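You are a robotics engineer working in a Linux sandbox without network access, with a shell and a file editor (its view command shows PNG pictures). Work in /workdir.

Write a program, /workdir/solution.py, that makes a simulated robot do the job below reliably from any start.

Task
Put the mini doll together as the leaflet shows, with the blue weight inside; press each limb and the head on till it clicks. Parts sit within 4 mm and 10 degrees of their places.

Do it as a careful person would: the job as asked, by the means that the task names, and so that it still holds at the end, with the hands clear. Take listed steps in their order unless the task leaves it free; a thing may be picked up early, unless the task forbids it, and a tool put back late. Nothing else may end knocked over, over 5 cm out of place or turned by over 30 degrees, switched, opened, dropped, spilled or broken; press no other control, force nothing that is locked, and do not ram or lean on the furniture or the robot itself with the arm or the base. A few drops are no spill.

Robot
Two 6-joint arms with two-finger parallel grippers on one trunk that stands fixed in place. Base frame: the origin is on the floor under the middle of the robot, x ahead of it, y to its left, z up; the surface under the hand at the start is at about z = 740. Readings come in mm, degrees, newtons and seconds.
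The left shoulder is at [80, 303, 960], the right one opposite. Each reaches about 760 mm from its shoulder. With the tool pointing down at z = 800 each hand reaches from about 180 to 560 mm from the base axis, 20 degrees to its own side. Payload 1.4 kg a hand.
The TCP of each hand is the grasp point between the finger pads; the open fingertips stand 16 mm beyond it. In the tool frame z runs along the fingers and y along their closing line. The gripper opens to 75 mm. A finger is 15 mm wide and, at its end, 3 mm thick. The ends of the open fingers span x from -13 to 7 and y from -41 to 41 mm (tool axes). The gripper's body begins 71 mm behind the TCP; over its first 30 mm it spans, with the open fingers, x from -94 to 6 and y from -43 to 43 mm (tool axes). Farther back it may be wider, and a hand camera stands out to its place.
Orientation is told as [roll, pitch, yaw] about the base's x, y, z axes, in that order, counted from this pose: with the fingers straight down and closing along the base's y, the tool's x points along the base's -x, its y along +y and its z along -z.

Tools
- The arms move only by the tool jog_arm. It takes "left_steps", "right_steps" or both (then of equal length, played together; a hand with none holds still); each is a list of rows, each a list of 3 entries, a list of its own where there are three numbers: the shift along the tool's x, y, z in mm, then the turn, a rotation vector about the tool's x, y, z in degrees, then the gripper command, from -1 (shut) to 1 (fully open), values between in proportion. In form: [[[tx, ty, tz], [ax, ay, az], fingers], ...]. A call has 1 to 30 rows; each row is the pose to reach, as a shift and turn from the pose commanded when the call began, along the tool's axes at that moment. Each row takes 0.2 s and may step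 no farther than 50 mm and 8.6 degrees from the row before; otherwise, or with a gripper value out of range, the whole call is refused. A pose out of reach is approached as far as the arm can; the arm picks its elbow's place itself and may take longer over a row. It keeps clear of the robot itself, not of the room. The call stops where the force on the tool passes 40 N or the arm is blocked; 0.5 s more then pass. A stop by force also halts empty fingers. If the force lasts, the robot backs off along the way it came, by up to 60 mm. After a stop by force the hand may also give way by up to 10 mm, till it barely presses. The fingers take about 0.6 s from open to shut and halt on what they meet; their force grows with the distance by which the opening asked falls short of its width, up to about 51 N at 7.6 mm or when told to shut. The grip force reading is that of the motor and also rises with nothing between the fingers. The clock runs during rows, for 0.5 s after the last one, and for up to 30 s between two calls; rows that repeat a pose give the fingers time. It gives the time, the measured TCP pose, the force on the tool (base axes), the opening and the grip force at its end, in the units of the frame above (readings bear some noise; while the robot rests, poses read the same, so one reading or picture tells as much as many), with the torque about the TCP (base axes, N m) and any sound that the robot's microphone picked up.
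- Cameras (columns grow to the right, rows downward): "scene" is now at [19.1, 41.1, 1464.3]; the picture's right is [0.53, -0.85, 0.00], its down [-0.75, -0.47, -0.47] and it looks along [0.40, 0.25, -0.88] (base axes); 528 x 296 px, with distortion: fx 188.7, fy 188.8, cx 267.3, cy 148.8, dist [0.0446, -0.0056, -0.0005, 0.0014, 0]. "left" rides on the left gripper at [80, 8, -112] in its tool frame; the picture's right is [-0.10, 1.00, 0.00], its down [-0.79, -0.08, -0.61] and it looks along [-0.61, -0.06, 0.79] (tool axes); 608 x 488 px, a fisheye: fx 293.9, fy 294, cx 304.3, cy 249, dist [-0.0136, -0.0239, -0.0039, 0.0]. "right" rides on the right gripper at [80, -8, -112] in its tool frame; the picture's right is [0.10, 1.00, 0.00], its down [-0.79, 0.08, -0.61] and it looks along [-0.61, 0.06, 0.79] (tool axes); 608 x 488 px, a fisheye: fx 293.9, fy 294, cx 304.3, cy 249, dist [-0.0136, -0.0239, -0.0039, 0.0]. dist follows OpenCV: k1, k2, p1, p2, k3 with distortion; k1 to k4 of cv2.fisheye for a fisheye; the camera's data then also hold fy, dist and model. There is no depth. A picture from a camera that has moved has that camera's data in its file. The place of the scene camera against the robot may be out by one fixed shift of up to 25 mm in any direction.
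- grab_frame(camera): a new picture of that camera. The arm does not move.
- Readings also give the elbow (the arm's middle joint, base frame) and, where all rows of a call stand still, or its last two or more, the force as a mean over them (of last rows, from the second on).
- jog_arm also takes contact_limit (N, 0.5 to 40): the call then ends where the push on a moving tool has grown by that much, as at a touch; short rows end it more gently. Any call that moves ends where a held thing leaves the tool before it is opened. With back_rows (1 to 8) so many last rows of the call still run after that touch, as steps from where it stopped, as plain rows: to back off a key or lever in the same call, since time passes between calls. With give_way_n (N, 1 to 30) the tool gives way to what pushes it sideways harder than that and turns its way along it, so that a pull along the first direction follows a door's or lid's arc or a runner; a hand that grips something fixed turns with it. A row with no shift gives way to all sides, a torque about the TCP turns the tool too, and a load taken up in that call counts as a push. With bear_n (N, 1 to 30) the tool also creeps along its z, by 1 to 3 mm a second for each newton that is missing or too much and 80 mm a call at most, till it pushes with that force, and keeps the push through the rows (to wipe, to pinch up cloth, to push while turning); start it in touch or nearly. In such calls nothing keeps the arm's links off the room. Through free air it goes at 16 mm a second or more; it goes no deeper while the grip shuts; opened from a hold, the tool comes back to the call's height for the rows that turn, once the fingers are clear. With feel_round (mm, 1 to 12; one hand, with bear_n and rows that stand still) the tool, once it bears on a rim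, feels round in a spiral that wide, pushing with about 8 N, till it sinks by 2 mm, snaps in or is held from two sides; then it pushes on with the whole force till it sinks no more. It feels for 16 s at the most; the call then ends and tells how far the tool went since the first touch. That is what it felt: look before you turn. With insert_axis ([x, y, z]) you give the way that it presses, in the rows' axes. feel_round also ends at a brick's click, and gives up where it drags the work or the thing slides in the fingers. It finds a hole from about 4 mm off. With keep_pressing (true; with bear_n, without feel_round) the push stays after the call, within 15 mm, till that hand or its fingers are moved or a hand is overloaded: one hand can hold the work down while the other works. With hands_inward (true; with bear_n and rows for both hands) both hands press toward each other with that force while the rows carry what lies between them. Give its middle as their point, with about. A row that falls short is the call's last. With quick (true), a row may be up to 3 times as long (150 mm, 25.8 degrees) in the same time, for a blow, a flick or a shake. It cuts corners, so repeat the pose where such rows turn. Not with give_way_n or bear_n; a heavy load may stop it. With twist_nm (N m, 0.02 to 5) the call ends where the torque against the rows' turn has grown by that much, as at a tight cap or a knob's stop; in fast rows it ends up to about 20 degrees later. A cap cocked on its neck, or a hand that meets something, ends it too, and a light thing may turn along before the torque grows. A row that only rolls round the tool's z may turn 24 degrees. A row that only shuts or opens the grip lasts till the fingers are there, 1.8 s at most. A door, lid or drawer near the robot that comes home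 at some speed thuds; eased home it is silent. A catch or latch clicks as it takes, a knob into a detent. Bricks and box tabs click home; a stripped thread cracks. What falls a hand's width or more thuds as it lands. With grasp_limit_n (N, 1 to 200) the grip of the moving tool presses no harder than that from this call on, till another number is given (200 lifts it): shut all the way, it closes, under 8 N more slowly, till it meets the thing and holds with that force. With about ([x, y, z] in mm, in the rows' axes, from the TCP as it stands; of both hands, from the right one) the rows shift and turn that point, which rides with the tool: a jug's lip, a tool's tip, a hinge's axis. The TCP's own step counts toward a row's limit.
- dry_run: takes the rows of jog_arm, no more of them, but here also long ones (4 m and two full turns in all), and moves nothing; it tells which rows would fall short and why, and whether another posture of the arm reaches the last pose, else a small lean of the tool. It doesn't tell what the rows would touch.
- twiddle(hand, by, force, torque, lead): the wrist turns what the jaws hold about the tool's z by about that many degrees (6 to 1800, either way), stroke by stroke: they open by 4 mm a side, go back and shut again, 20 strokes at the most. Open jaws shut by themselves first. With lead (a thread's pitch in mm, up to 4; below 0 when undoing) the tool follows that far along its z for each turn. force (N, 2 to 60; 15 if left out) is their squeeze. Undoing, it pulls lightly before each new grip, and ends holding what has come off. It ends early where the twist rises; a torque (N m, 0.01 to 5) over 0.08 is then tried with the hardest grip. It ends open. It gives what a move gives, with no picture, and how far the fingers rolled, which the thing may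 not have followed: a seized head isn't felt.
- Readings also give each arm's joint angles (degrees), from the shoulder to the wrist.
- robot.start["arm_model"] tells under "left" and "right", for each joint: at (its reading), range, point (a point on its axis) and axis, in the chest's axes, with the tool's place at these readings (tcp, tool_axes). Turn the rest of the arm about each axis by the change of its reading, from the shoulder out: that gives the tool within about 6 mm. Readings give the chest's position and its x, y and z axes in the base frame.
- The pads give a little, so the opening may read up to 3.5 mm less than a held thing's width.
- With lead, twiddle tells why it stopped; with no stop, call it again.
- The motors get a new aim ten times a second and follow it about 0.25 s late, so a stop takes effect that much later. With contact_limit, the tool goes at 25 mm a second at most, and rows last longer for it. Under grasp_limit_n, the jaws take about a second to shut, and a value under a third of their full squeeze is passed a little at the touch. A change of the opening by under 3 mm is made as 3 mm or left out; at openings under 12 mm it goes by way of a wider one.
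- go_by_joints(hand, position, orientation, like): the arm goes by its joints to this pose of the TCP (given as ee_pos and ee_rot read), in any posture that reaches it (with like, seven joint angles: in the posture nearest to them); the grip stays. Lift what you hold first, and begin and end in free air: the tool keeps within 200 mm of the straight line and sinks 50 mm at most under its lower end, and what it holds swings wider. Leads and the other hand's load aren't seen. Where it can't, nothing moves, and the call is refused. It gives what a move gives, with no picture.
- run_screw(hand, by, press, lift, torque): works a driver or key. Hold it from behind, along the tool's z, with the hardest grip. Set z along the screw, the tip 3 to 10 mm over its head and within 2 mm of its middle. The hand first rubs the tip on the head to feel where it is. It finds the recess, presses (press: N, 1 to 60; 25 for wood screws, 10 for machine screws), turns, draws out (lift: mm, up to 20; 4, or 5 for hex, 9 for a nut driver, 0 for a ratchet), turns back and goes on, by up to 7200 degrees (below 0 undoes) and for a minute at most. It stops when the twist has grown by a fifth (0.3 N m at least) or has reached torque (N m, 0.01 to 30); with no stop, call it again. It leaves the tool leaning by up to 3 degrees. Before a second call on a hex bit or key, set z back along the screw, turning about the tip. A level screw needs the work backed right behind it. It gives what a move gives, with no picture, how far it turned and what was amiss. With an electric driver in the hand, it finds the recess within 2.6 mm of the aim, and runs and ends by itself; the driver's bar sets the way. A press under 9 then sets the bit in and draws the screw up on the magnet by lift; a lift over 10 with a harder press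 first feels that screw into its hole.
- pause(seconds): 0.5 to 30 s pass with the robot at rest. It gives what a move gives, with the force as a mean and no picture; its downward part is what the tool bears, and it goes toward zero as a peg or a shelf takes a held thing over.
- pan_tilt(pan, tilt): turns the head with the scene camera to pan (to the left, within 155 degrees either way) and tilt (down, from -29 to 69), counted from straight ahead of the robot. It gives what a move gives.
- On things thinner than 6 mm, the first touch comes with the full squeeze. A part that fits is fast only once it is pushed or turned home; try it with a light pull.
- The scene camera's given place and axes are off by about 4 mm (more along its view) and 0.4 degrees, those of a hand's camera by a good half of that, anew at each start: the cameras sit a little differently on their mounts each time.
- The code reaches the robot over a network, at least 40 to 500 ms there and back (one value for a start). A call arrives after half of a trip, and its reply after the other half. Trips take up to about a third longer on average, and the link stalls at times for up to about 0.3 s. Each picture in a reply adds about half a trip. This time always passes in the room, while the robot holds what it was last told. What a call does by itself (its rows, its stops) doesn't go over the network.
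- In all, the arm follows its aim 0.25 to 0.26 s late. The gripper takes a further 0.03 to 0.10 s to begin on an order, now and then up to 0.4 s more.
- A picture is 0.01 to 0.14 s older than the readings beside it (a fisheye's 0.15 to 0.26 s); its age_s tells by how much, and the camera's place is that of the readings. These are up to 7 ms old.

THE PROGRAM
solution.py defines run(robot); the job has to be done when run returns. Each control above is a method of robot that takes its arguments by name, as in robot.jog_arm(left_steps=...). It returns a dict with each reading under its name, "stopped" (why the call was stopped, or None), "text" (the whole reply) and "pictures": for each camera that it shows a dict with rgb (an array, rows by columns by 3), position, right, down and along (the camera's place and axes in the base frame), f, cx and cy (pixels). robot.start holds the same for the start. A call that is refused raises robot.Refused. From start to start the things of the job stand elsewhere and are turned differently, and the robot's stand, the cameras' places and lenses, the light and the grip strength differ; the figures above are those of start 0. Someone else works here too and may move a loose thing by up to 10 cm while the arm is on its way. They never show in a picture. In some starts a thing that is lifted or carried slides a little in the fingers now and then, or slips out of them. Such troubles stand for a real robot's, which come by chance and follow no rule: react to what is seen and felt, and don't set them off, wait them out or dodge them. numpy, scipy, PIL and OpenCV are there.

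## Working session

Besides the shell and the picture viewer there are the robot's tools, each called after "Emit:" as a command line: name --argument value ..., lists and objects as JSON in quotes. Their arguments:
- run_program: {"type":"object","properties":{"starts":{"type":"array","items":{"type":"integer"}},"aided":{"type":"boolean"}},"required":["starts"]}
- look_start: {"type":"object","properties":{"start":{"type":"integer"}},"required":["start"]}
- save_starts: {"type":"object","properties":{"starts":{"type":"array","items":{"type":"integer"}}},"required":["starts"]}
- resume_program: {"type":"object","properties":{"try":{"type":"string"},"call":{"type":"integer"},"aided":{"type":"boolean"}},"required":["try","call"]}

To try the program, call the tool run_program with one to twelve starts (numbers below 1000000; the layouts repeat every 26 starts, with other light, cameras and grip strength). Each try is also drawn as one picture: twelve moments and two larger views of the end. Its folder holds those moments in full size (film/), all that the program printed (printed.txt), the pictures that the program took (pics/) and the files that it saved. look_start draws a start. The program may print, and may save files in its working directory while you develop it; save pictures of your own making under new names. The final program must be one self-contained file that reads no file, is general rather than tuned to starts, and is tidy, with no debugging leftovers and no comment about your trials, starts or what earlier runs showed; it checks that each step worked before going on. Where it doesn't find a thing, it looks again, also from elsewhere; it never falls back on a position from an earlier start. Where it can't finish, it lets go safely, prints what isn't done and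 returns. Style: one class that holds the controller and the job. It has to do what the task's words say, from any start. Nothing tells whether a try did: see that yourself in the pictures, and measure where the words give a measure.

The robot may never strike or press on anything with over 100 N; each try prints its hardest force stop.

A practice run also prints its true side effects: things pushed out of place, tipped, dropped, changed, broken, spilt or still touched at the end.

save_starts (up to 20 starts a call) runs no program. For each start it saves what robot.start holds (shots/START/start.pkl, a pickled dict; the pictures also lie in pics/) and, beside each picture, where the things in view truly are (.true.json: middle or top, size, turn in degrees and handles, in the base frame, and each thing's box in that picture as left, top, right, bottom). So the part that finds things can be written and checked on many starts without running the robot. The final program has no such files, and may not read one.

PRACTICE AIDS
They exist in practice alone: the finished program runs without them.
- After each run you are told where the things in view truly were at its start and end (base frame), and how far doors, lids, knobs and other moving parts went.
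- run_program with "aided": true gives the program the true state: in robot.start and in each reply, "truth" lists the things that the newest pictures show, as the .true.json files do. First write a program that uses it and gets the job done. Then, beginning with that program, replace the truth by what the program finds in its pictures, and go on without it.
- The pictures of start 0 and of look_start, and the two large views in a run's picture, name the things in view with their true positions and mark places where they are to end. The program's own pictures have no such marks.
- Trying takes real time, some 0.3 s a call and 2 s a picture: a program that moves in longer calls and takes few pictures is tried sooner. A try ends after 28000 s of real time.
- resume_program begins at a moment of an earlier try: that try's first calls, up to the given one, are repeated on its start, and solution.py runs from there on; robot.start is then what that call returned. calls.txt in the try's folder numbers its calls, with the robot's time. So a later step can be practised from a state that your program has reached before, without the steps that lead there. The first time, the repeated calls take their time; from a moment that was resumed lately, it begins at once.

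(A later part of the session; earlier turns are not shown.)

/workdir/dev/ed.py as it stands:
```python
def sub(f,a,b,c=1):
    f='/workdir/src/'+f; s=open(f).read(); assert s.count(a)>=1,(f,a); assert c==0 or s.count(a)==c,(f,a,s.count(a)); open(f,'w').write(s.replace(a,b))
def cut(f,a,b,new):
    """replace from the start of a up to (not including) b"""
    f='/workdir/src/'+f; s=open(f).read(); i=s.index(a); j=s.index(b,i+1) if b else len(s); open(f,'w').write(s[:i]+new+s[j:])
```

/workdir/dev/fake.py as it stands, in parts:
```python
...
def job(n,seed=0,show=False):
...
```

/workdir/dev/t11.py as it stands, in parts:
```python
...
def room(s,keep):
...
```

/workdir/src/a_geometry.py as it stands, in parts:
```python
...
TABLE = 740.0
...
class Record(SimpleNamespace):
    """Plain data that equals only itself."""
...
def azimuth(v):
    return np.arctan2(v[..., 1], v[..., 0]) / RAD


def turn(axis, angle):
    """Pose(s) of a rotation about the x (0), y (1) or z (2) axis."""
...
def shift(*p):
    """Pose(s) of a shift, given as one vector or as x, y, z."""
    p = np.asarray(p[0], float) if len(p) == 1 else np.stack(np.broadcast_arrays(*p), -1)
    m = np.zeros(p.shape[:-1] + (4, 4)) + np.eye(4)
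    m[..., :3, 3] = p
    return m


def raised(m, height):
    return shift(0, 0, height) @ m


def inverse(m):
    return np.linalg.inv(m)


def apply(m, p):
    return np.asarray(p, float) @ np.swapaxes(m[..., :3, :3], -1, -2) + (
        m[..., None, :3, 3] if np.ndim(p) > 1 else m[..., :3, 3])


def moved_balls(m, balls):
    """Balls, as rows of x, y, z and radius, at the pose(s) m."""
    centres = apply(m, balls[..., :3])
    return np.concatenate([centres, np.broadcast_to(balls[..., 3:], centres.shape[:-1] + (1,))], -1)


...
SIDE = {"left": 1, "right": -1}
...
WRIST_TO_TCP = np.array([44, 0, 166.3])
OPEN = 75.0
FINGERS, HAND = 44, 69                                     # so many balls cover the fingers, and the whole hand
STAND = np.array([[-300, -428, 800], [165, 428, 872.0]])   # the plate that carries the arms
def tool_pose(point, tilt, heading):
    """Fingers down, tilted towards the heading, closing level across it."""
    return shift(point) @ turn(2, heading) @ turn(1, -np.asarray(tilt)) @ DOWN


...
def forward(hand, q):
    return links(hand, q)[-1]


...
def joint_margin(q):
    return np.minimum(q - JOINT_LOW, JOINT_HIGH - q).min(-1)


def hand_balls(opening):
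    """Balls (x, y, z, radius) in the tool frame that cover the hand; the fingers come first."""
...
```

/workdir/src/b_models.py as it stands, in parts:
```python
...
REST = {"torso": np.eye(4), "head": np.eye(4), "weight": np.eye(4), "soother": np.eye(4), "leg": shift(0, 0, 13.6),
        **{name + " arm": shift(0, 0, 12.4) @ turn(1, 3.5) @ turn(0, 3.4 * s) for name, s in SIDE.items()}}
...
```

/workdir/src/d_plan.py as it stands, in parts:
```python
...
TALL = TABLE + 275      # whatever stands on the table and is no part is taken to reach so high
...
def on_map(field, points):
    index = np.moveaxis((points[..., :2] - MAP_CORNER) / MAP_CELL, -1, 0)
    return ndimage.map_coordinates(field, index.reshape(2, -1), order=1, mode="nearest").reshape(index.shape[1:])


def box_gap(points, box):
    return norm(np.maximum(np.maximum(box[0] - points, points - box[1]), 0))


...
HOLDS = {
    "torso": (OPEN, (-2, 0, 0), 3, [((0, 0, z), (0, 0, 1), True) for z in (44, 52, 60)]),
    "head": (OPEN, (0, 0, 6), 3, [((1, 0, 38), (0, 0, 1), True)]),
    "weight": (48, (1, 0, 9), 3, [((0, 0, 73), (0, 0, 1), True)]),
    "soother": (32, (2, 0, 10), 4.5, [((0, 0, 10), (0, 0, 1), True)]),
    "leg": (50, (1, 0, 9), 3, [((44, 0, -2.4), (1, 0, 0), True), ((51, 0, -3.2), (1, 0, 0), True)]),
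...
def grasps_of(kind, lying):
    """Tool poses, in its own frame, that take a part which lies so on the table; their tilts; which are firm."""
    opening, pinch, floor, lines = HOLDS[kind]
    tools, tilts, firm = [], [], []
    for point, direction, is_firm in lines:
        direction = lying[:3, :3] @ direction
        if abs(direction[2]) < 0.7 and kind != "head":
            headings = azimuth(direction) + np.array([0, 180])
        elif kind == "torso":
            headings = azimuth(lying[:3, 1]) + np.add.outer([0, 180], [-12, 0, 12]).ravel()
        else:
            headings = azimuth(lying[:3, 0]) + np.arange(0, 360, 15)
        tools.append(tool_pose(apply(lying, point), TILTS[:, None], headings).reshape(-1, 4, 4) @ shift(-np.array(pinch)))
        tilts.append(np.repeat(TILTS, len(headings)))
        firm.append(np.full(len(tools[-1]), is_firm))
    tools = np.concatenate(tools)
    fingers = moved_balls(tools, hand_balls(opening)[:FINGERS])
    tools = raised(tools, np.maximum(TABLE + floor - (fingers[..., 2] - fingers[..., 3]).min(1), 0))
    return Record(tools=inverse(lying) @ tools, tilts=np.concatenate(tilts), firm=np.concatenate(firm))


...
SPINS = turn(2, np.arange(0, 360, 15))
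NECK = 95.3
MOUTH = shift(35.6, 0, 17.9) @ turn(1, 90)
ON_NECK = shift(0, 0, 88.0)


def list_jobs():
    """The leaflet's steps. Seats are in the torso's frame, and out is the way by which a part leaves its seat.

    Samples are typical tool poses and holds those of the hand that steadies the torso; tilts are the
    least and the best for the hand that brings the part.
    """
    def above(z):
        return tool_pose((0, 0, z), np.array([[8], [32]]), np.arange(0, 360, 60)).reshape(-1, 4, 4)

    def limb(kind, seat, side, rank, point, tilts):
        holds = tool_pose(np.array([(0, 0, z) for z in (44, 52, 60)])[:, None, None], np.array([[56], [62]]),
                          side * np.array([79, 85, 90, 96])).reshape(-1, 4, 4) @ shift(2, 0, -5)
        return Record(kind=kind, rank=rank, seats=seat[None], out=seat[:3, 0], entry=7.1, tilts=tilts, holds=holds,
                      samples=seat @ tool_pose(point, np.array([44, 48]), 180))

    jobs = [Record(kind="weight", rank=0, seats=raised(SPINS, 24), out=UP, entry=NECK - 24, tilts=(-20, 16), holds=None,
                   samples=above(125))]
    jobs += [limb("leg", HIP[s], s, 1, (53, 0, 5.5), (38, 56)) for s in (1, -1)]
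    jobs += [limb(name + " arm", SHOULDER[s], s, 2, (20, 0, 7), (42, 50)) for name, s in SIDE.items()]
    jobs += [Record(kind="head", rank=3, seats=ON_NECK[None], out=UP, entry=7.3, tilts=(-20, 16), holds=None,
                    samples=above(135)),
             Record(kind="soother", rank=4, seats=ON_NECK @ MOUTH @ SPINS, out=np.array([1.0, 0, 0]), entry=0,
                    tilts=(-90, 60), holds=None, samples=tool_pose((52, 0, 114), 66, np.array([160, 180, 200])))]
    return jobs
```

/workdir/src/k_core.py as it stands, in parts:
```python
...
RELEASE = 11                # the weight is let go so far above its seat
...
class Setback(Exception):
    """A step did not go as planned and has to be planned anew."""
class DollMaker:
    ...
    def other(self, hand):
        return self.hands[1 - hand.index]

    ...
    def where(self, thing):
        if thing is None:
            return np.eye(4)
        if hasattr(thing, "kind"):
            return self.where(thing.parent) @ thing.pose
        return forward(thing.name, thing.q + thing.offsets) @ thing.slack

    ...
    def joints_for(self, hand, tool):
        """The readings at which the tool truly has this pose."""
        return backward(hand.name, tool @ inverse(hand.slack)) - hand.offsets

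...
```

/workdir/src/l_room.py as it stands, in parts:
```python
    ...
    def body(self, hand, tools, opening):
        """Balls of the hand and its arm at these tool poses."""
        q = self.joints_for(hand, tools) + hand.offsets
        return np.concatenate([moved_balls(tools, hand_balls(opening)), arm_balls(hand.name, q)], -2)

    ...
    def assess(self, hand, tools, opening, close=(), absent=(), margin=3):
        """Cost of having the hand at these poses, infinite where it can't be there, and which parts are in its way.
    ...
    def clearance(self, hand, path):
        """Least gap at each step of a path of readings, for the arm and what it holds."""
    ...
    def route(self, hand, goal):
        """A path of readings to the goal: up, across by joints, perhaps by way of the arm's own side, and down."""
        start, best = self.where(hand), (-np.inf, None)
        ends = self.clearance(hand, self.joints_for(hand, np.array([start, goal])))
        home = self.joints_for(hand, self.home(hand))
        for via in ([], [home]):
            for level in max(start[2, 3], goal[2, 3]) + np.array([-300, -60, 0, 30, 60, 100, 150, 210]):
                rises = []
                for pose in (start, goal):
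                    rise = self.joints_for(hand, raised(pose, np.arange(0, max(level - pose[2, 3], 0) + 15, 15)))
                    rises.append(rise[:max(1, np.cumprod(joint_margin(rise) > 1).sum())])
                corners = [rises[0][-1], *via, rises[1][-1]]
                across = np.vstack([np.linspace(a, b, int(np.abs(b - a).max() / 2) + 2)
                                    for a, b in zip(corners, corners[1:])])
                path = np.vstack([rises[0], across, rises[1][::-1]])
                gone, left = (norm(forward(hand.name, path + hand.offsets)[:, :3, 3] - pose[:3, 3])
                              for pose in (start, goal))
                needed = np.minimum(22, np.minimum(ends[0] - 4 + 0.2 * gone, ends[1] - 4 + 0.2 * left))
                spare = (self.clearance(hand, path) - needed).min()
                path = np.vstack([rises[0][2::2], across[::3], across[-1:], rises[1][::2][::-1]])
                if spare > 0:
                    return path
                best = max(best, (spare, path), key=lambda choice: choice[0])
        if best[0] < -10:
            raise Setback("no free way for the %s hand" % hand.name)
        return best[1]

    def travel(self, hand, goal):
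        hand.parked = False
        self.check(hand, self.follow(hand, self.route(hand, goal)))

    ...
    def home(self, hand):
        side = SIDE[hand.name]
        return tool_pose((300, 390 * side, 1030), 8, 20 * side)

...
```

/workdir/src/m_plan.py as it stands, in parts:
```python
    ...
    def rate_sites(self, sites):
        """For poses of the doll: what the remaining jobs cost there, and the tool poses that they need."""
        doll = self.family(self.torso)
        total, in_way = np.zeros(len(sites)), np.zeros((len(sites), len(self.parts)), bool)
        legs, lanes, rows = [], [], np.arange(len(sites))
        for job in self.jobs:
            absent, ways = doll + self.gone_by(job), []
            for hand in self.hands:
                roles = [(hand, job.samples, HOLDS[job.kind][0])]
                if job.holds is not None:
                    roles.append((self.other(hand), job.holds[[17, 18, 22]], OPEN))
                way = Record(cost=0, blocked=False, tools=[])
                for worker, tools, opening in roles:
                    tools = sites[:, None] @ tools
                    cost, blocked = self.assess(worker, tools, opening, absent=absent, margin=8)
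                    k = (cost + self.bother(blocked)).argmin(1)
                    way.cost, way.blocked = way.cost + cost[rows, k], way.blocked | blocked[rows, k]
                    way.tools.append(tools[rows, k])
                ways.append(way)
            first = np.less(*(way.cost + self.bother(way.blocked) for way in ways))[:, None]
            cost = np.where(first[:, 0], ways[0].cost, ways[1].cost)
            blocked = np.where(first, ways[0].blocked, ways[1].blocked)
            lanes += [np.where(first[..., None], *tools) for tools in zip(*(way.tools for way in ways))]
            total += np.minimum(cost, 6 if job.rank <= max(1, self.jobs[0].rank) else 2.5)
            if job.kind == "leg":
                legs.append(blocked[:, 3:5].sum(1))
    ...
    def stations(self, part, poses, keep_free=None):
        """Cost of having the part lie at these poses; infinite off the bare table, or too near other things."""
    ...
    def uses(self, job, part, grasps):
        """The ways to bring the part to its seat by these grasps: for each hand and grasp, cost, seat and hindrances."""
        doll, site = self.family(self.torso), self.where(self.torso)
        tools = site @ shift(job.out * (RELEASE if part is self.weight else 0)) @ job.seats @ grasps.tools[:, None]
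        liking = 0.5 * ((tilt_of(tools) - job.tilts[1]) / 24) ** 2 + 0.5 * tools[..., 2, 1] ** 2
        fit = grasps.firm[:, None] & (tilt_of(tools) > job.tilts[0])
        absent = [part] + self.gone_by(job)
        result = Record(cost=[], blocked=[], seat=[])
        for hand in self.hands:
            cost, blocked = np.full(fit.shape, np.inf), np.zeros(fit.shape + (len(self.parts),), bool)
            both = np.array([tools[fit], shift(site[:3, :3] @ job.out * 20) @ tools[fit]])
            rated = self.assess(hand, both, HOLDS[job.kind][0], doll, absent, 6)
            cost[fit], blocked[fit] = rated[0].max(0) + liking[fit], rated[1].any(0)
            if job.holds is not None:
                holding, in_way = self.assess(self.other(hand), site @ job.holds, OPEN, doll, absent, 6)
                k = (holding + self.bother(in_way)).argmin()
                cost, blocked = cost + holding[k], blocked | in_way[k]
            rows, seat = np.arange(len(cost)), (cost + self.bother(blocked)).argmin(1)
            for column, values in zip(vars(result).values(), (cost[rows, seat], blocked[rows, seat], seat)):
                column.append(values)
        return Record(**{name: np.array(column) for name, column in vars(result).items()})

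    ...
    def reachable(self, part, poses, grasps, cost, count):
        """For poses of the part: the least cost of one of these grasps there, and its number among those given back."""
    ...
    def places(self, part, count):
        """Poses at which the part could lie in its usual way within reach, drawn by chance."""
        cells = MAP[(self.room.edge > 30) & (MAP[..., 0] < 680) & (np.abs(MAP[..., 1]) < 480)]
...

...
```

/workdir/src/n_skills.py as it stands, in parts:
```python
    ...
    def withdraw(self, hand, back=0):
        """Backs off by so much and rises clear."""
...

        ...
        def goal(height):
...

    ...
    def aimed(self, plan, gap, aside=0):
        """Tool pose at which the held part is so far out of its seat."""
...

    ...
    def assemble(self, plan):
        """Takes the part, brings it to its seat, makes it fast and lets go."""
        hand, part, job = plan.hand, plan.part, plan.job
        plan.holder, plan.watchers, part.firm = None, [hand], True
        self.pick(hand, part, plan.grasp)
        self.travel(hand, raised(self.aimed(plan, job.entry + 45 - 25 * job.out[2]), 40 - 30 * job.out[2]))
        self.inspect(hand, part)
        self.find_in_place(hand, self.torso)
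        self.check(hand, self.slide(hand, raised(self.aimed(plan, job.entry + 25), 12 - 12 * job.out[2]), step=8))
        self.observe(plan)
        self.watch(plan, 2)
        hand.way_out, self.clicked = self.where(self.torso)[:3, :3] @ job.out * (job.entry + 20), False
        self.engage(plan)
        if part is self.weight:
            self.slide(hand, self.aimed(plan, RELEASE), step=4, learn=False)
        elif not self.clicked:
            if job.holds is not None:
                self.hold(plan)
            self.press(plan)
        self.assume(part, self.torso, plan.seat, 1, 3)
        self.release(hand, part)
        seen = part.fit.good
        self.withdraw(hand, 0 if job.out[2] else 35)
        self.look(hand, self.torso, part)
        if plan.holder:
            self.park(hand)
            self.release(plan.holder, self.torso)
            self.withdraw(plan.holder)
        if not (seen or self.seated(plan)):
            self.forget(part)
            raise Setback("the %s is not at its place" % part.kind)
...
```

```bash
cd /workdir/dev; cat > t25.py <<'EOF'
from fake import *
class F2(Fake):
    cnt=0
    def restage(s,part,keep_free=None,weight=1.):
        poses = s.places(part, 2500); cost = s.stations(part, poses, keep_free); poses, cost = poses[cost < np.inf], cost[cost < np.inf]
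        grasps = grasps_of(part.kind, raised(REST[part.kind], TABLE))
        U=[s.uses(job, part, grasps) for job in s.jobs if job.kind == part.kind]
        uses = np.min([u.cost for u in U], 0)
        later = s.reachable(part, poses, grasps, uses - min(uses.min(), 9), 8)
        print(part.kind,'keep',keep_free is not None,'uses',uses.min(1),(uses<9).sum(1),'later',later[0].min(),(later[0]<2).sum(),len(poses),[(h.name,grasps.tilts[k]) for h,k in later[2]], U[0].blocked[np.unravel_index(uses.argmin(),uses.shape)])
        s.cnt+=1
        if s.cnt>3: raise Setback('x')
        super().restage(part,keep_free,weight)
import fake; fake.Fake=F2
for n in sys.argv[1:]: job(int(n))
EOF
python3 t25.py 13 9 7 2>&1 | cut -c1-330
```

```text
left arm keep False uses [ inf 0.01] [0 4] later inf 0 1534 [('right', np.int64(56)), ('right', np.int64(64)), ('right', np.int64(64)), ('right', np.int64(56))] [False False False False False False False False]
left arm keep False uses [ inf 0.01] [0 4] later inf 0 1558 [('right', np.int64(56)), ('right', np.int64(56)), ('right', np.int64(64)), ('right', np.int64(64))] [False False False False False False False False]
left arm keep False uses [ inf 0.01] [0 4] later inf 0 1512 [('right', np.int64(56)), ('right', np.int64(64)), ('right', np.int64(56)), ('right', np.int64(64))] [False False False False False False False False]
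left arm keep False uses [ inf 0.01] [0 4] later inf 0 1571 [('right', np.int64(56)), ('right', np.int64(56)), ('right', np.int64(64)), ('right', np.int64(64))] [False False False False False False False False]
13   4s moves 4 left 4 | L:torso(24)>530,177,178 L:weight(56)*55 L:leg(48)*48 R:leg(48)*47 R:larm(40)>452,7,-12 R:larm(24)>450,10,16 R:larm(24)>449,-2,38 SETBACK x
left arm keep False uses [ inf 0.01] [0 6] later 0.020833333333333297 178 1432 [('right', np.int64(48)), ('right', np.int64(56)), ('right', np.int64(64)), ('right', np.int64(48)), ('right', np.int64(64)), ('right', np.int64(56))] [False False False False False False False False]
left arm keep False uses [ inf 0.01] [0 6] later 0.020833333333333297 329 1399 [('right', np.int64(48)), ('right', np.int64(48)), ('right', np.int64(64)), ('right', np.int64(56)), ('right', np.int64(56)), ('right', np.int64(64))] [False False False False False False False False]
soother keep False uses [0. 0.] [120 216] later 0.0 840 2134 [('right', np.int64(-32)), ('left', np.int64(-32)), ('left', np.int64(-24)), ('right', np.int64(-24)), ('right', np.int64(-24)), ('left', np.int64(-32)), ('right', np.int64(-24)), ('right', np.int64(-32))] [False False False False False False False False]
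 9   7s moves 4 left 0 | R:torso(24)>511,-105,-171 R:weight(16)*15 L:leg(48)*47 R:leg(40)*39 CLOSE-4[l 8/12 room104 weight36 arms6](np.int64(18), np.int64(22)) L:rarm(48)*44 L:torso(40)>537,64,179 R:larm(32)>637,-30,-112 R:larm(48)*44 R:head(40)*40 L:soother(40)>553,198,50 L:soother(-24)*65
weight keep False uses [0.06 0.5 ] [168  96] later 0.0 497 1749 [('left', np.int64(24)), ('left', np.int64(24)), ('left', np.int64(24)), ('left', np.int64(24)), ('left', np.int64(24)), ('left', np.int64(24)), ('left', np.int64(24)), ('left', np.int64(24))] [False False False False False False False False]
left arm keep False uses [ inf 0.01] [0 6] later 0.020833333333333297 398 1426 [('right', np.int64(56)), ('right', np.int64(48)), ('right', np.int64(48)), ('right', np.int64(56)), ('right', np.int64(64)), ('right', np.int64(64))] [False False False False False False False False]
 7   4s moves 2 left 4 | L:torso(24)>515,62,-175 L:weight(64)>583,135,-11 L:weight(24)*23 L:leg(48)*47 R:leg(48)*47 SETBACK no way to move the left arm
```

```bash
cd /workdir/dev; python3 - <<'EOF'
from ed import *
sub('d_plan.py','''    return Record(tools=inverse(lying) @ tools, tilts=np.concatenate(tilts), firm=np.concatenate(firm))''',
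'''    body = moved_balls(tools, hand_balls(opening)[FINGERS:])
    free = (body[..., 2] - body[..., 3]).min(1) > TABLE + 5
    return Record(tools=inverse(lying) @ tools[free], tilts=np.concatenate(tilts)[free], firm=np.concatenate(firm)[free])''')
EOF
cat > t26.py <<'EOF'
from fake import *
class F2(Fake):
    def why(s,hand,tool):
        b=s.body(hand,tool,hand.opening); c,r=b[:,:3],b[:,3]
        T={'table':c[:,2]-r-TABLE,'tall':np.maximum(on_map(s.room.tall,c),c[:,2]-TALL)-r-10,'stand':np.where(r<40,box_gap(c,STAND)-r-6,999),'mount':np.where((r<40)&(c[:,2]<1000),np.hypot(c[:,0]-60,np.abs(c[:,1])-300)-70-r,999)}
        return {k:(round(v.min()),int(v.argmin())) for k,v in T.items()}
    def route(s,hand,goal):
        try:
            n=len(s.log); path=super().route(hand,goal)
            if len(s.log)>n:
                k=s.clearance(hand,path).argmin(); t=forward(hand.name,path[k]); print(s.log[-2:],k,len(path),t[:3,3].round(),s.why(hand,t),'goal',goal[:3,3].round(),s.why(hand,goal))
            return path
        except Setback:
            print('FAIL',s.log[-1],s.where(hand)[:3,3].round(),s.why(hand,s.where(hand)),goal[:3,3].round(),s.why(hand,goal),joint_margin(s.joints_for(hand,goal)),s.clearance(hand, s.joints_for(hand, np.array([s.where(hand), goal])))); raise
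import fake; fake.Fake=F2
for n in sys.argv[1:]: job(int(n))
EOF
python3 t26.py 0 3 4 5 6 12 16 20 23 24 2>&1 | cut -c1-420 | sed 's/np.int64//g'
```

```text
['L:leg(48)', 'CLOSE-13[l 15/17 room-13 soother63 arms416]((69), (56))'] 15 17 [296. 147. 829.] {'table': (74, 0), 'tall': (339, 59), 'stand': (-13, 64), 'mount': (48, 64)} goal [296. 147. 799.] {'table': (44, 0), 'tall': (339, 59), 'stand': (-13, 64), 'mount': (48, 64)}
 0   7s moves 4 left 0 | L:torso(24)>400,68,167 L:weight(16)*16 L:leg(48) CLOSE-13[l 15/17 room-13 soother63 arms416]((69), (56))*47 R:torso(24)>459,-13,-156 L:leg(24)>414,263,-114 R:leg(48)*48 L:rarm(48)*44 L:larm(32)>388,238,-90 R:larm(48)*44 L:head(24)*24 L:soother(-24)*66
FAIL R:larm(48) [473. 176. 878.] {'table': (97, 64), 'tall': (21, 37), 'stand': (244, 14), 'mount': (312, 18)} [ 461. -100.  843.] {'table': (88, 0), 'tall': (-8, 37), 'stand': (230, 15), 'mount': (305, 19)} 41.70135999695801 [22.97  5.22]
 3   5s moves 3 left 4 | L:torso(24)>472,181,-179 L:weight(16)*15 R:leg(8)>320,158,-84 R:leg(48)*47 L:leg(0)>307,-134,117 L:leg(48)*47 R:larm(48) SETBACK no free way for the right hand
['R:leg(48)', 'CLOSE-28[r 10/13 room-28 torso90 arms194]((69), (78))'] 10 13 [301.  67. 799.] {'table': (44, 0), 'tall': (413, 40), 'stand': (-28, 64), 'mount': (170, 64)} goal [301.  67. 799.] {'table': (44, 0), 'tall': (413, 40), 'stand': (-28, 64), 'mount': (170, 64)}
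['CLOSE-28[r 10/13 room-28 torso90 arms194]((69), (78))*48', 'CLOSE-8[r 0/17 room-8 leg49 arms57]((40), (18))'] 0 17 [326.  68. 833.] {'table': (78, 0), 'tall': (389, 40), 'stand': (-8, 64), 'mount': (179, 64)} goal [ 300. -390. 1030.] {'table': (178, 69), 'tall': (317, 40), 'stand': (181, 22), 'mount': (999, 0)}
 4   6s moves 4 left 0 | L:torso(24)>431,80,161 L:weight(40)*39 R:leg(48) CLOSE-28[r 10/13 room-28 torso90 arms194]((69), (78))*48 CLOSE-8[r 0/17 room-8 leg49 arms57]((40), (18)) L:leg(48)*48 L:head(24)>529,176,-117 L:larm(40)>502,16,-88 R:larm(48)*44 L:rarm(24)>563,308,160 L:rarm(48)*44 L:head(16)*15 L:soother(-32)*57
['R:leg(48)', 'CLOSE-18[r 10/13 room-18 torso90 arms220]((69), (78))'] 10 13 [315.  53. 795.] {'table': (40, 0), 'tall': (298, 18), 'stand': (-18, 64), 'mount': (198, 64)} goal [317.  50. 799.] {'table': (44, 0), 'tall': (301, 18), 'stand': (-18, 64), 'mount': (193, 64)}
FAIL L:head(24) [ 300.  390. 1030.] {'table': (178, 69), 'tall': (143, 40), 'stand': (178, 0), 'mount': (999, 0)} [552.  59. 868.] {'table': (112, 0), 'tall': (83, 19), 'stand': (304, 64), 'mount': (358, 64)} 22.676884883472518 [142.7  53.9]
 5   4s moves 3 left 2 | L:torso(24)>446,65,162 L:weight(16)*15 R:leg(48) CLOSE-18[r 10/13 room-18 torso90 arms220]((69), (78))*48 L:leg(48)*48 L:rarm(48)*44 R:larm(48)>606,-26,-112 R:larm(48)*44 R:head(56)>552,55,60 L:head(24) SETBACK no free way for the left hand
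['L:leg(48)', 'CLOSE-28[l 6/9 room-28 leg52 arms268]((69), (56))'] 6 9 [284. -18. 799.] {'table': (44, 0), 'tall': (330, 18), 'stand': (-28, 64), 'mount': (176, 64)} goal [284. -18. 799.] {'table': (44, 0), 'tall': (330, 18), 'stand': (-28, 64), 'mount': (176, 64)}
['CLOSE-28[l 6/9 room-28 leg52 arms268]((69), (56))*47', 'CLOSE-10[l 0/18 room-10 leg49 arms61]((18), (40))'] 0 18 [306. -31. 833.] {'table': (78, 0), 'tall': (302, 18), 'stand': (-10, 64), 'mount': (196, 64)} goal [ 300.  390. 1030.] {'table': (178, 69), 'tall': (297, 40), 'stand': (181, 0), 'mount': (999, 0)}
['R:leg(48)', 'CLOSE-11[r 24/25 room-12 leg65 arms170]((71), (77))'] 24 25 [307.  52. 842.] {'table': (87, 0), 'tall': (296, 18), 'stand': (-12, 64), 'mount': (127, 64)} goal [307.  52. 843.] {'table': (88, 0), 'tall': (296, 18), 'stand': (-11, 64), 'mount': (127, 64)}
['CLOSE-11[r 24/25 room-12 leg65 arms170]((71), (77))', 'CLOSE-28[r 3/15 room-28 torso73 arms183]((69), (78))'] 3 15 [299.  58. 789.] {'table': (34, 0), 'tall': (310, 18), 'stand': (-28, 64), 'mount': (137, 64)} goal [288.  64. 799.] {'table': (44, 0), 'tall': (327, 40), 'stand': (-28, 64), 'mount': (200, 47)}
['CLOSE-28[r 3/15 room-28 torso73 arms183]((69), (78))*48', 'CLOSE-9[r 0/17 room-9 leg48 arms61]((40), (18))'] 0 17 [309.  75. 832.] {'table': (77, 22), 'tall': (300, 40), 'stand': (-9, 64), 'mount': (204, 47)} goal [ 300. -390. 1030.] {'table': (178, 69), 'tall': (325, 40), 'stand': (181, 22), 'mount': (999, 0)}
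['R:soother(-16)', 'CLOSE-24[r 35/38 room-25 head55 arms108]((69), (78))'] 35 38 [301. 121. 890.] {'table': (82, 64), 'tall': (329, 22), 'stand': (-25, 64), 'mount': (91, 62)} goal [301. 121. 890.] {'table': (82, 64), 'tall': (329, 22), 'stand': (-24, 64), 'mount': (91, 62)}
 6   7s moves 3 left 0 | R:torso(24)>395,-87,172 L:weight(24)*24 L:leg(48) CLOSE-28[l 6/9 room-28 leg52 arms268]((69), (56))*47 CLOSE-10[l 0/18 room-10 leg49 arms61]((18), (40)) R:torso(24)>400,129,-174 R:leg(48) CLOSE-11[r 24/25 room-12 leg65 arms170]((71), (77)) CLOSE-28[r 3/15 room-28 torso73 arms183]((69), (78))*48 CLOSE-9[r 0/17 room-9 leg48 arms61]
['L:leg(48)', 'CLOSE-7[l 21/23 room-7 leg37 arms420]((69), (78))'] 21 23 [325. 153. 799.] {'table': (44, 0), 'tall': (255, 18), 'stand': (-7, 64), 'mount': (80, 64)} goal [325. 153. 799.] {'table': (44, 0), 'tall': (255, 18), 'stand': (-7, 64), 'mount': (80, 64)}
['R:leg(48)', 'CLOSE-2[r 20/21 room-3 leg63 arms121]((69), (78))'] 20 21 [325. 206. 842.] {'table': (88, 0), 'tall': (245, 40), 'stand': (-3, 64), 'mount': (96, 64)} goal [326. 206. 843.] {'table': (88, 0), 'tall': (245, 40), 'stand': (-2, 64), 'mount': (96, 64)}
['CLOSE-2[r 20/21 room-3 leg63 arms121]((69), (78))', 'CLOSE-2[r 0/12 room-3 leg44 arms120]((69), (78))'] 0 12 [325. 206. 802.] {'table': (48, 0), 'tall': (255, 40), 'stand': (-3, 64), 'mount': (96, 64)} goal [343.  45. 799.] {'table': (44, 0), 'tall': (231, 40), 'stand': (31, 64), 'mount': (223, 64)}
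['L:head(16)', 'CLOSE-4[l 11/16 room-4 head56 arms431]((15), (42))'] 11 16 [520.  69. 870.] {'table': (109, 0), 'tall': (-4, 18), 'stand': (237, 64), 'mount': (311, 64)} goal [524.  58. 869.] {'table': (112, 0), 'tall': (0, 18), 'stand': (234, 64), 'mount': (328, 64)}
['CLOSE-4[l 11/16 room-4 head56 arms431]((15), (42))', 'CLOSE2[l 0/14 room2 torso59 arms410]((51), (77))'] 0 14 [524.  58. 843.] {'table': (87, 0), 'tall': (2, 18), 'stand': (227, 64), 'mount': (328, 64)} goal [449. 118. 909.] {'table': (152, 0), 'tall': (81, 40), 'stand': (225, 64), 'mount': (309, 47)}
12   5s moves 2 left 0 | L:torso(24)>451,119,-170 L:weight(16)*15 L:leg(48) CLOSE-7[l 21/23 room-7 leg37 arms420]((69), (78))*48 R:leg(48) CLOSE-2[r 20/21 room-3 leg63 arms121]((69), (78)) CLOSE-2[r 0/12 room-3 leg44 arms120]((69), (78))*48 L:rarm(48)*44 R:larm(24)>516,-41,-159 R:larm(48)*44 L:head(16) CLOSE-4[l 11/16 room-4 head56 arms431]((15), (42)) C
['L:leg(48)', 'CLOSE-28[l 8/11 room-28 torso79 arms373]((69), (78))'] 8 11 [302. 138. 796.] {'table': (41, 22), 'tall': (327, 40), 'stand': (-28, 64), 'mount': (109, 64)} goal [292. 132. 799.] {'table': (44, 0), 'tall': (340, 40), 'stand': (-28, 64), 'mount': (111, 64)}
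['CLOSE-28[l 8/11 room-28 torso79 arms373]((69), (78))*48', 'CLOSE-18[l 0/17 room-18 leg49 arms61]((18), (40))'] 0 17 [317. 134. 833.] {'table': (78, 0), 'tall': (314, 40), 'stand': (-18, 64), 'mount': (121, 64)} goal [ 300.  390. 1030.] {'table': (178, 69), 'tall': (319, 40), 'stand': (181, 0), 'mount': (999, 0)}
16   5s moves 2 left 0 | L:torso(24)>422,139,-152 L:weight(16)*15 L:leg(48) CLOSE-28[l 8/11 room-28 torso79 arms373]((69), (78))*48 CLOSE-18[l 0/17 room-18 leg49 arms61]((18), (40)) R:leg(48)*48 L:rarm(48)*44 L:larm(48)>541,12,-84 R:larm(48)*44 L:head(40)*40 R:soother(-24)*65
['L:leg(40)', 'CLOSE-13[l 30/33 room-13 leg82 arms484]((69), (78))'] 30 33 [317. 227. 800.] {'table': (44, 0), 'tall': (340, 18), 'stand': (-13, 64), 'mount': (40, 64)} goal [317. 227. 800.] {'table': (44, 0), 'tall': (340, 18), 'stand': (-13, 64), 'mount': (40, 64)}
['CLOSE-13[l 30/33 room-13 leg82 arms484]((69), (78))*40', 'CLOSE-1[r 9/11 room93 weight34 arms9]((40), (0))'] 9 11 [452. 201. 878.] {'table': (97, 64), 'tall': (183, 78), 'stand': (247, 15), 'mount': (303, 18)} goal [452. 201. 878.] {'table': (97, 64), 'tall': (183, 78), 'stand': (247, 15), 'mount': (303, 18)}
20   6s moves 3 left 0 | L:torso(24)>452,206,-164 L:weight(16)*16 R:leg(48)*47 L:leg(40) CLOSE-13[l 30/33 room-13 leg82 arms484]((69), (78))*40 CLOSE-1[r 9/11 room93 weight34 arms9]((40), (0)) L:rarm(48)*44 L:torso(24)>455,88,-158 R:larm(48)*44 L:head(32)>560,118,-92 L:head(16)*15 R:soother(-24)*66
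['L:leg(48)', 'CLOSE3[l 17/19 room2 leg63 arms490]((69), (64))'] 17 19 [266. 347. 843.] {'table': (88, 22), 'tall': (132, 40), 'stand': (2, 64), 'mount': (60, 62)} goal [267. 347. 843.] {'table': (88, 0), 'tall': (132, 40), 'stand': (3, 64), 'mount': (61, 62)}
['CLOSE3[l 17/19 room2 leg63 arms490]((69), (64))', 'CLOSE3[l 0/32 room2 right arm112 arms495]((69), (64))'] 0 32 [266. 347. 818.] {'table': (63, 22), 'tall': (141, 40), 'stand': (2, 64), 'mount': (60, 62)} goal [336.  48. 799.] {'table': (44, 0), 'tall': (282, 59), 'stand': (3, 64), 'mount': (174, 64)}
FAIL L:larm(40) [ 300.  390. 1030.] {'table': (178, 69), 'tall': (59, 16), 'stand': (181, 0), 'mount': (999, 0)} [410. 356. 844.] {'table': (88, 0), 'tall': (-3, 18), 'stand': (103, 64), 'mount': (180, 64)} 45.19306658142128 [59.64  0.89]
23   4s moves 1 left 4 | L:torso(24)>471,18,-167 L:weight(-16)*-16 R:leg(48)*47 L:leg(48) CLOSE3[l 17/19 room2 leg63 arms490]((69), (64)) CLOSE3[l 0/32 room2 right arm112 arms495]((69), (64))*47 L:larm(40) SETBACK no free way for the left hand
['R:leg(48)', 'CLOSE1[r 5/7 room1 torso90 arms219]((69), (78))'] 5 7 [323.  88. 799.] {'table': (44, 0), 'tall': (357, 40), 'stand': (1, 64), 'mount': (201, 47)} goal [323.  88. 799.] {'table': (44, 0), 'tall': (357, 40), 'stand': (1, 64), 'mount': (201, 47)}
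['L:leg(48)', 'CLOSE-7[l 4/6 room-8 leg77 arms469]((69), (56))'] 4 6 [319. 196. 799.] {'table': (44, 0), 'tall': (389, 18), 'stand': (-8, 64), 'mount': (45, 64)} goal [319. 196. 799.] {'table': (44, 0), 'tall': (389, 18), 'stand': (-7, 64), 'mount': (45, 64)}
24   4s moves 1 left 0 | L:torso(8)>439,146,-177 L:weight(16)*16 R:leg(48) CLOSE1[r 5/7 room1 torso90 arms219]((69), (78))*48 L:leg(48) CLOSE-7[l 4/6 room-8 leg77 arms469]((69), (56))*47 R:larm(48)*44 L:rarm(48)*44 L:head(16)*16 L:soother(-24)*65
```

```bash
cd /workdir/dev; python3 - <<'EOF'
from ed import *
sub('m_plan.py','''                roles = [(hand, job.samples, HOLDS[job.kind][0])]
                if job.holds is not None:
                    roles.append((self.other(hand), job.holds[[17, 18, 22]], OPEN))
''','''                roles = [(hand, lane_of(job, job.samples), HOLDS[job.kind][0])]
                if job.holds is not None:
                    roles.append((self.other(hand), job.holds[None, [17, 18, 22]], OPEN))
''')
sub('m_plan.py','''                    tools = sites[:, None] @ tools
                    cost, blocked = self.assess(worker, tools, opening, absent=absent, margin=8)
''','''                    tools = sites[:, None, None] @ tools
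                    cost, blocked = self.assess(worker, tools, opening, absent=absent, margin=8)
                    cost, blocked = cost.max(1), blocked.any(1)
''')
sub('m_plan.py','way.tools.append(tools[rows, k])','way.tools.append(tools[rows, 0, k])')
sub('m_plan.py','''        tools = site @ shift(job.out * (RELEASE if part is self.weight else 0)) @ job.seats @ grasps.tools[:, None]
''','''        tools = shift(job.out * (RELEASE if part is self.weight else 0)) @ job.seats @ grasps.tools[:, None]
''')
sub('m_plan.py','''            both = np.array([tools[fit], shift(site[:3, :3] @ job.out * 20) @ tools[fit]])
            rated = self.assess(hand, both, HOLDS[job.kind][0], doll, absent, 6)
''','''            rated = self.assess(hand, site @ lane_of(job, tools[fit]), HOLDS[job.kind][0], doll, absent, 6)
''')
sub('d_plan.py','''def list_jobs():''','''def lane_of(job, tools):
    """Tool poses at the seat and, where the part comes from the side, at the start of its way in."""
    return shift(np.outer([0] if job.out[2] else [0, job.entry + RUN_UP], job.out))[:, None] @ tools


def list_jobs():''')
sub('d_plan.py','''NECK = 95.3
''','''NECK = 95.3
RUN_UP = 24
''')
sub('n_skills.py','''        self.travel(hand, raised(self.aimed(plan, job.entry + 45 - 25 * job.out[2]), 40 - 30 * job.out[2]))
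''','''        self.travel(hand, raised(self.aimed(plan, job.entry + RUN_UP), 50 - 35 * job.out[2]))
''')
sub('n_skills.py','self.aimed(plan, job.entry + 25), 12','self.aimed(plan, job.entry + RUN_UP), 12')
sub('n_skills.py','self.withdraw(hand, 0 if job.out[2] else 35)','self.withdraw(hand, 25 if part is self.soother else 0)')
sub('l_room.py','''        home = self.joints_for(hand, self.home(hand))
        for via in ([], [home]):
''','''        shoulder = np.array([60, 300 * SIDE[hand.name], 1030])
        swings = azimuth(apply(np.array([start, goal]), -WRIST_TO_TCP) - shoulder)
        drawn_in = tool_pose(shoulder + apply(turn(2, swings), (250, 0, 0)), 8, swings)
        for via in ([], self.joints_for(hand, drawn_in), self.joints_for(hand, self.home(hand)[None])):
''')
sub('l_room.py',"perhaps by way of the arm's own side, and down","perhaps with the arm drawn in, and down")
EOF
export OMP_NUM_THREADS=1 OPENBLAS_NUM_THREADS=1; time python3 fake.py 2>&1 | sed 's/np.int64//g' | cut -c1-380
```

```text
 0   5s moves 2 left 0 | R:torso(24)>498,-76,-168 L:weight(32)*32 R:leg(48)*48 L:leg(48)*48 L:rarm(48)*44 L:larm(32)>378,46,-107 R:larm(48)*44 L:head(32)*32 L:soother(-24)*66
 1   6s moves 4 left 0 | L:torso(24)>500,112,170 L:weight(16)*15 R:leg(48)*48 R:leg(32)>660,-40,-175 L:leg(48)*47 L:rarm(48)*44 L:larm(16)>468,-10,-135 R:larm(48)*44 R:head(40)*40 R:soother(40)>556,-30,-38 R:soother(-24)*65
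 2   6s moves 3 left 1 | L:torso(24)>486,55,162 L:weight(40)*40 R:leg(48)*48 L:leg(48)*48 R:larm(24)>608,-48,-101 R:larm(48)*44 L:rarm(32)>617,120,114 L:rarm(48)*44 R:head(48)*47 SETBACK the leg is in the way
 3   8s moves 4 left 0 | L:torso(24)>472,181,-179 L:weight(16)*15 R:leg(8)>320,158,-84 R:leg(48)*47 L:leg(0)>307,-134,117 L:leg(48)*47 R:larm(48)*44 R:rarm(24)>384,-9,109 L:rarm(48)*44 R:head(48)*47 R:soother(-24)*66
 4   6s moves 4 left 0 | L:torso(24)>425,79,-173 L:weight(40)*39 R:leg(48)*47 L:leg(48) CLOSE-8[l 34/36 room-8 leg69 arms389]((69), (78))*47 L:head(24)>529,176,-117 L:larm(40)>502,16,-88 R:larm(48)*44 L:rarm(24)>563,308,160 L:rarm(48)*44 L:head(16)*15 L:soother(-32)*57
 5   5s moves 3 left 0 | L:torso(8)>459,55,176 L:weight(16) LIMIT-1*15 R:leg(48)*48 L:leg(48)*47 L:rarm(48)*44 R:larm(48)>606,-26,-112 R:larm(48)*44 R:head(48)>518,-144,-101 R:head(24)*24 R:soother(-32)*58
 7   3s moves 2 left 4 | L:torso(24)>530,70,-168 L:weight(64)>595,140,9 L:weight(24)*24 L:leg(48)*47 R:leg(48)*47 SETBACK no way to move the left arm
 6   5s moves 2 left 0 | R:torso(24)>444,-30,150 L:weight(16) LIMIT-4*16 L:leg(48) CLOSE-11[l 21/24 room-11 leg66 arms335]((69), (52)) CLOSE-11[l 0/8 room-11 leg103 arms339]((69), (56))*48 R:leg(48) CLOSE1[r 16/18 room1 leg70 arms274]((69), (78))*48 L:rarm(48)*44 R:head(24)>440,-153,153 R:larm(48)*44 R:head(16)*16 L:soother(-24)*65
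 8   5s moves 3 left 0 | L:torso(24)>476,159,174 L:weight(16)*16 R:leg(48)*48 L:leg(48)*48 L:rarm(48)*44 L:larm(40)>618,47,-111 R:larm(48)*44 R:head(32)>460,-25,-163 L:head(16)*15 R:soother(-24)*65
 9   6s moves 4 left 0 | R:torso(24)>511,-105,-171 R:weight(16)*15 L:leg(48)*47 R:leg(40)*40 CLOSE-4[l 8/12 room104 weight36 arms6]((18), (22)) L:rarm(48)*44 R:torso(40)>536,70,178 R:larm(32)>620,-41,-110 R:larm(48)*44 R:head(40)*39 L:soother(40)>490,225,85 L:soother(-24)*65
10   5s moves 2 left 0 | R:torso(32)>459,114,179 L:weight(16)*15 R:leg(48)*47 L:leg(48)*48 R:larm(48)*44 L:rarm(32)>648,327,170 L:rarm(48)*44 L:head(40)*40 R:soother(-24)*65
11   4s moves 3 left 0 | L:torso(40)>452,-146,-175 R:weight(24)*24 L:leg(48)*48 L:leg(24)>468,265,-149 R:leg(48)*48 L:rarm(48)*44 R:larm(48)>592,59,-103 R:larm(48)*44 R:head(16)*15 L:soother(-24)*65
12   6s moves 2 left 0 | L:torso(24)>468,123,168 L:weight(16) LIMIT-0*15 R:leg(48) CLOSE-2[r 19/21 room-2 leg66 arms121]((69), (78)) CLOSE-2[r 0/8 room-2 soother99 arms121]((69), (78))*48 L:leg(48)*48 L:rarm(48)*44 R:larm(24)>516,-41,-159 R:larm(48)*44 L:head(16) CLOSE0[l 31/33 room0 head54 arms409]((55), (77)) CLOSE2[l 0/24 room2 torso39 arms413]((51), (77))*16 R:soother(-24)*
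13   6s moves 6 left 0 | L:torso(24)>530,177,178 L:weight(56)*55 L:leg(48)*48 R:leg(48)*48 L:torso(24)>539,26,-168 R:larm(40)>651,-149,-148 R:larm(48)*44 L:rarm(32)>621,124,109 L:rarm(48)*44 R:head(32)>621,-296,-128 R:head(40)*40 R:soother(48)>584,-165,-76 R:soother(-24)*66
14   6s moves 12 left 3 | R:torso(24)>540,-141,-178 L:weight(64)>461,-63,8 R:weight(16) LIMIT-4*16 L:leg(48)*47 R:leg(48)*47 R:torso(24)>534,-157,-178 R:larm(48)>520,-24,-139 R:larm(48)*44 L:rarm(32)>647,164,117 L:rarm(24)>621,168,106 L:rarm(24)>622,159,104 L:rarm(24)>608,176,97 L:rarm(24)>628,178,125 L:rarm(32)>636,175,-178 L:rarm(24)>633,182,171 L:rarm(24)>616,187,163
15   7s moves 6 left 0 | L:torso(16)>513,48,-166 L:weight(48)*47 L:leg(48)*47 L:leg(24)>577,160,-170 R:leg(48)*47 R:torso(40)>525,-85,171 L:larm(48)>630,47,-164 R:larm(48)*44 L:rarm(16)>514,282,98 L:rarm(48)*44 R:head(24)*24 R:soother(40)>572,-212,-10 R:soother(-24)*65
16   6s moves 3 left 0 | L:torso(24)>476,152,172 L:weight(16)*15 R:leg(48)*48 L:leg(48)*48 L:rarm(48)*44 R:larm(24)>581,-32,-98 R:larm(48)*44 R:head(24)>404,-98,54 L:head(16)*16 R:soother(-24)*65
18   5s moves 3 left 0 | L:torso(24)>460,98,167 L:weight(24)*24 L:leg(48)*48 R:leg(48)*48 L:larm(40)>485,-20,-115 R:larm(48)*44 L:rarm(24)>584,269,-149 L:rarm(48)*44 R:head(40)*39 L:soother(-24)*65
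17   9s moves 12 left 3 | L:torso(24)>483,38,160 L:torso(24)>517,6,-165 L:weight(56)*56 R:leg(48)*48 L:torso(24)>541,158,172 L:leg(48)*47 R:head(24)>466,-61,-151 R:torso(56)>521,-178,179 R:torso(24)>523,-169,178 R:torso(56)>530,166,173 R:torso(56)>524,-169,-177 L:rarm(48)*44 L:head(24)>493,51,-128 R:torso(32)>542,-79,-163 L:torso(40)>568,146,176 L:torso(56)>514,-177,-177
19   5s moves 4 left 0 | L:torso(32)>468,-119,-173 L:weight(40)*40 L:leg(48)*48 L:leg(24)>474,284,-123 R:leg(48)*47 L:rarm(48)*44 L:torso(32)>530,156,177 R:larm(32)>561,-53,-156 R:larm(48)*44 R:head(56)*55 R:soother(-24)*65
20   6s moves 2 left 0 | L:torso(24)>443,143,-178 L:weight(16)*16 R:leg(48)*47 L:leg(40)*40 CLOSE-1[r 9/12 room93 weight34 arms9]((40), (0)) R:larm(48)*44 L:rarm(48)*44 R:head(24)>507,25,43 L:head(16)*16 R:soother(-24)*65
21   3s moves 3 left 0 | L:weight(16) LIMIT-4*15 L:leg(48)*48 R:leg(48)*47 R:larm(48)>626,-57,-123 R:larm(48)*44 L:rarm(48)>595,155,99 L:rarm(48)*44 R:head(40)*40 R:soother(48)>471,-50,-61 R:soother(-24)*65
23   4s moves 1 left 4 | L:torso(24)>471,18,-167 L:weight(-8)*-7 R:leg(48)*48 L:leg(48) CLOSE3[l 17/19 room2 leg63 arms490]((69), (64)) CLOSE3[l 0/9 room2 right arm103 arms502]((69), (64))*47 L:larm(40) SETBACK no free way for the left hand
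22   8s moves 5 left 0 | R:torso(24)>510,-192,-179 L:weight(56)*56 R:leg(48)*48 L:leg(48)*48 R:torso(24)>513,-8,-172 L:rarm(48)*44 R:larm(32)>638,-62,-108 R:larm(48)*44 L:head(40)>441,-161,103 R:head(24)*24 L:soother(40)>564,144,3 L:soother(-24)*66
24   5s moves 1 left 0 | L:torso(8)>439,146,-177 L:weight(16)*16 R:leg(48)*48 L:leg(40)*40 CLOSE-4[r 7/11 room119 weight34 arms6]((40), (0)) R:larm(48)*44 L:rarm(48)*44 L:head(16)*16 L:soother(-24)*65
25   5s moves 2 left 0 | R:torso(24)>471,-202,179 L:weight(48)*48 L:leg(48)*47 R:leg(48)*48 L:rarm(48)*44 R:larm(24)>560,-19,-83 R:larm(48)*44 R:head(40)*40 L:soother(-24)*65
real	1m13.848s
user	2m24.017s
sys	0m1.115s
```

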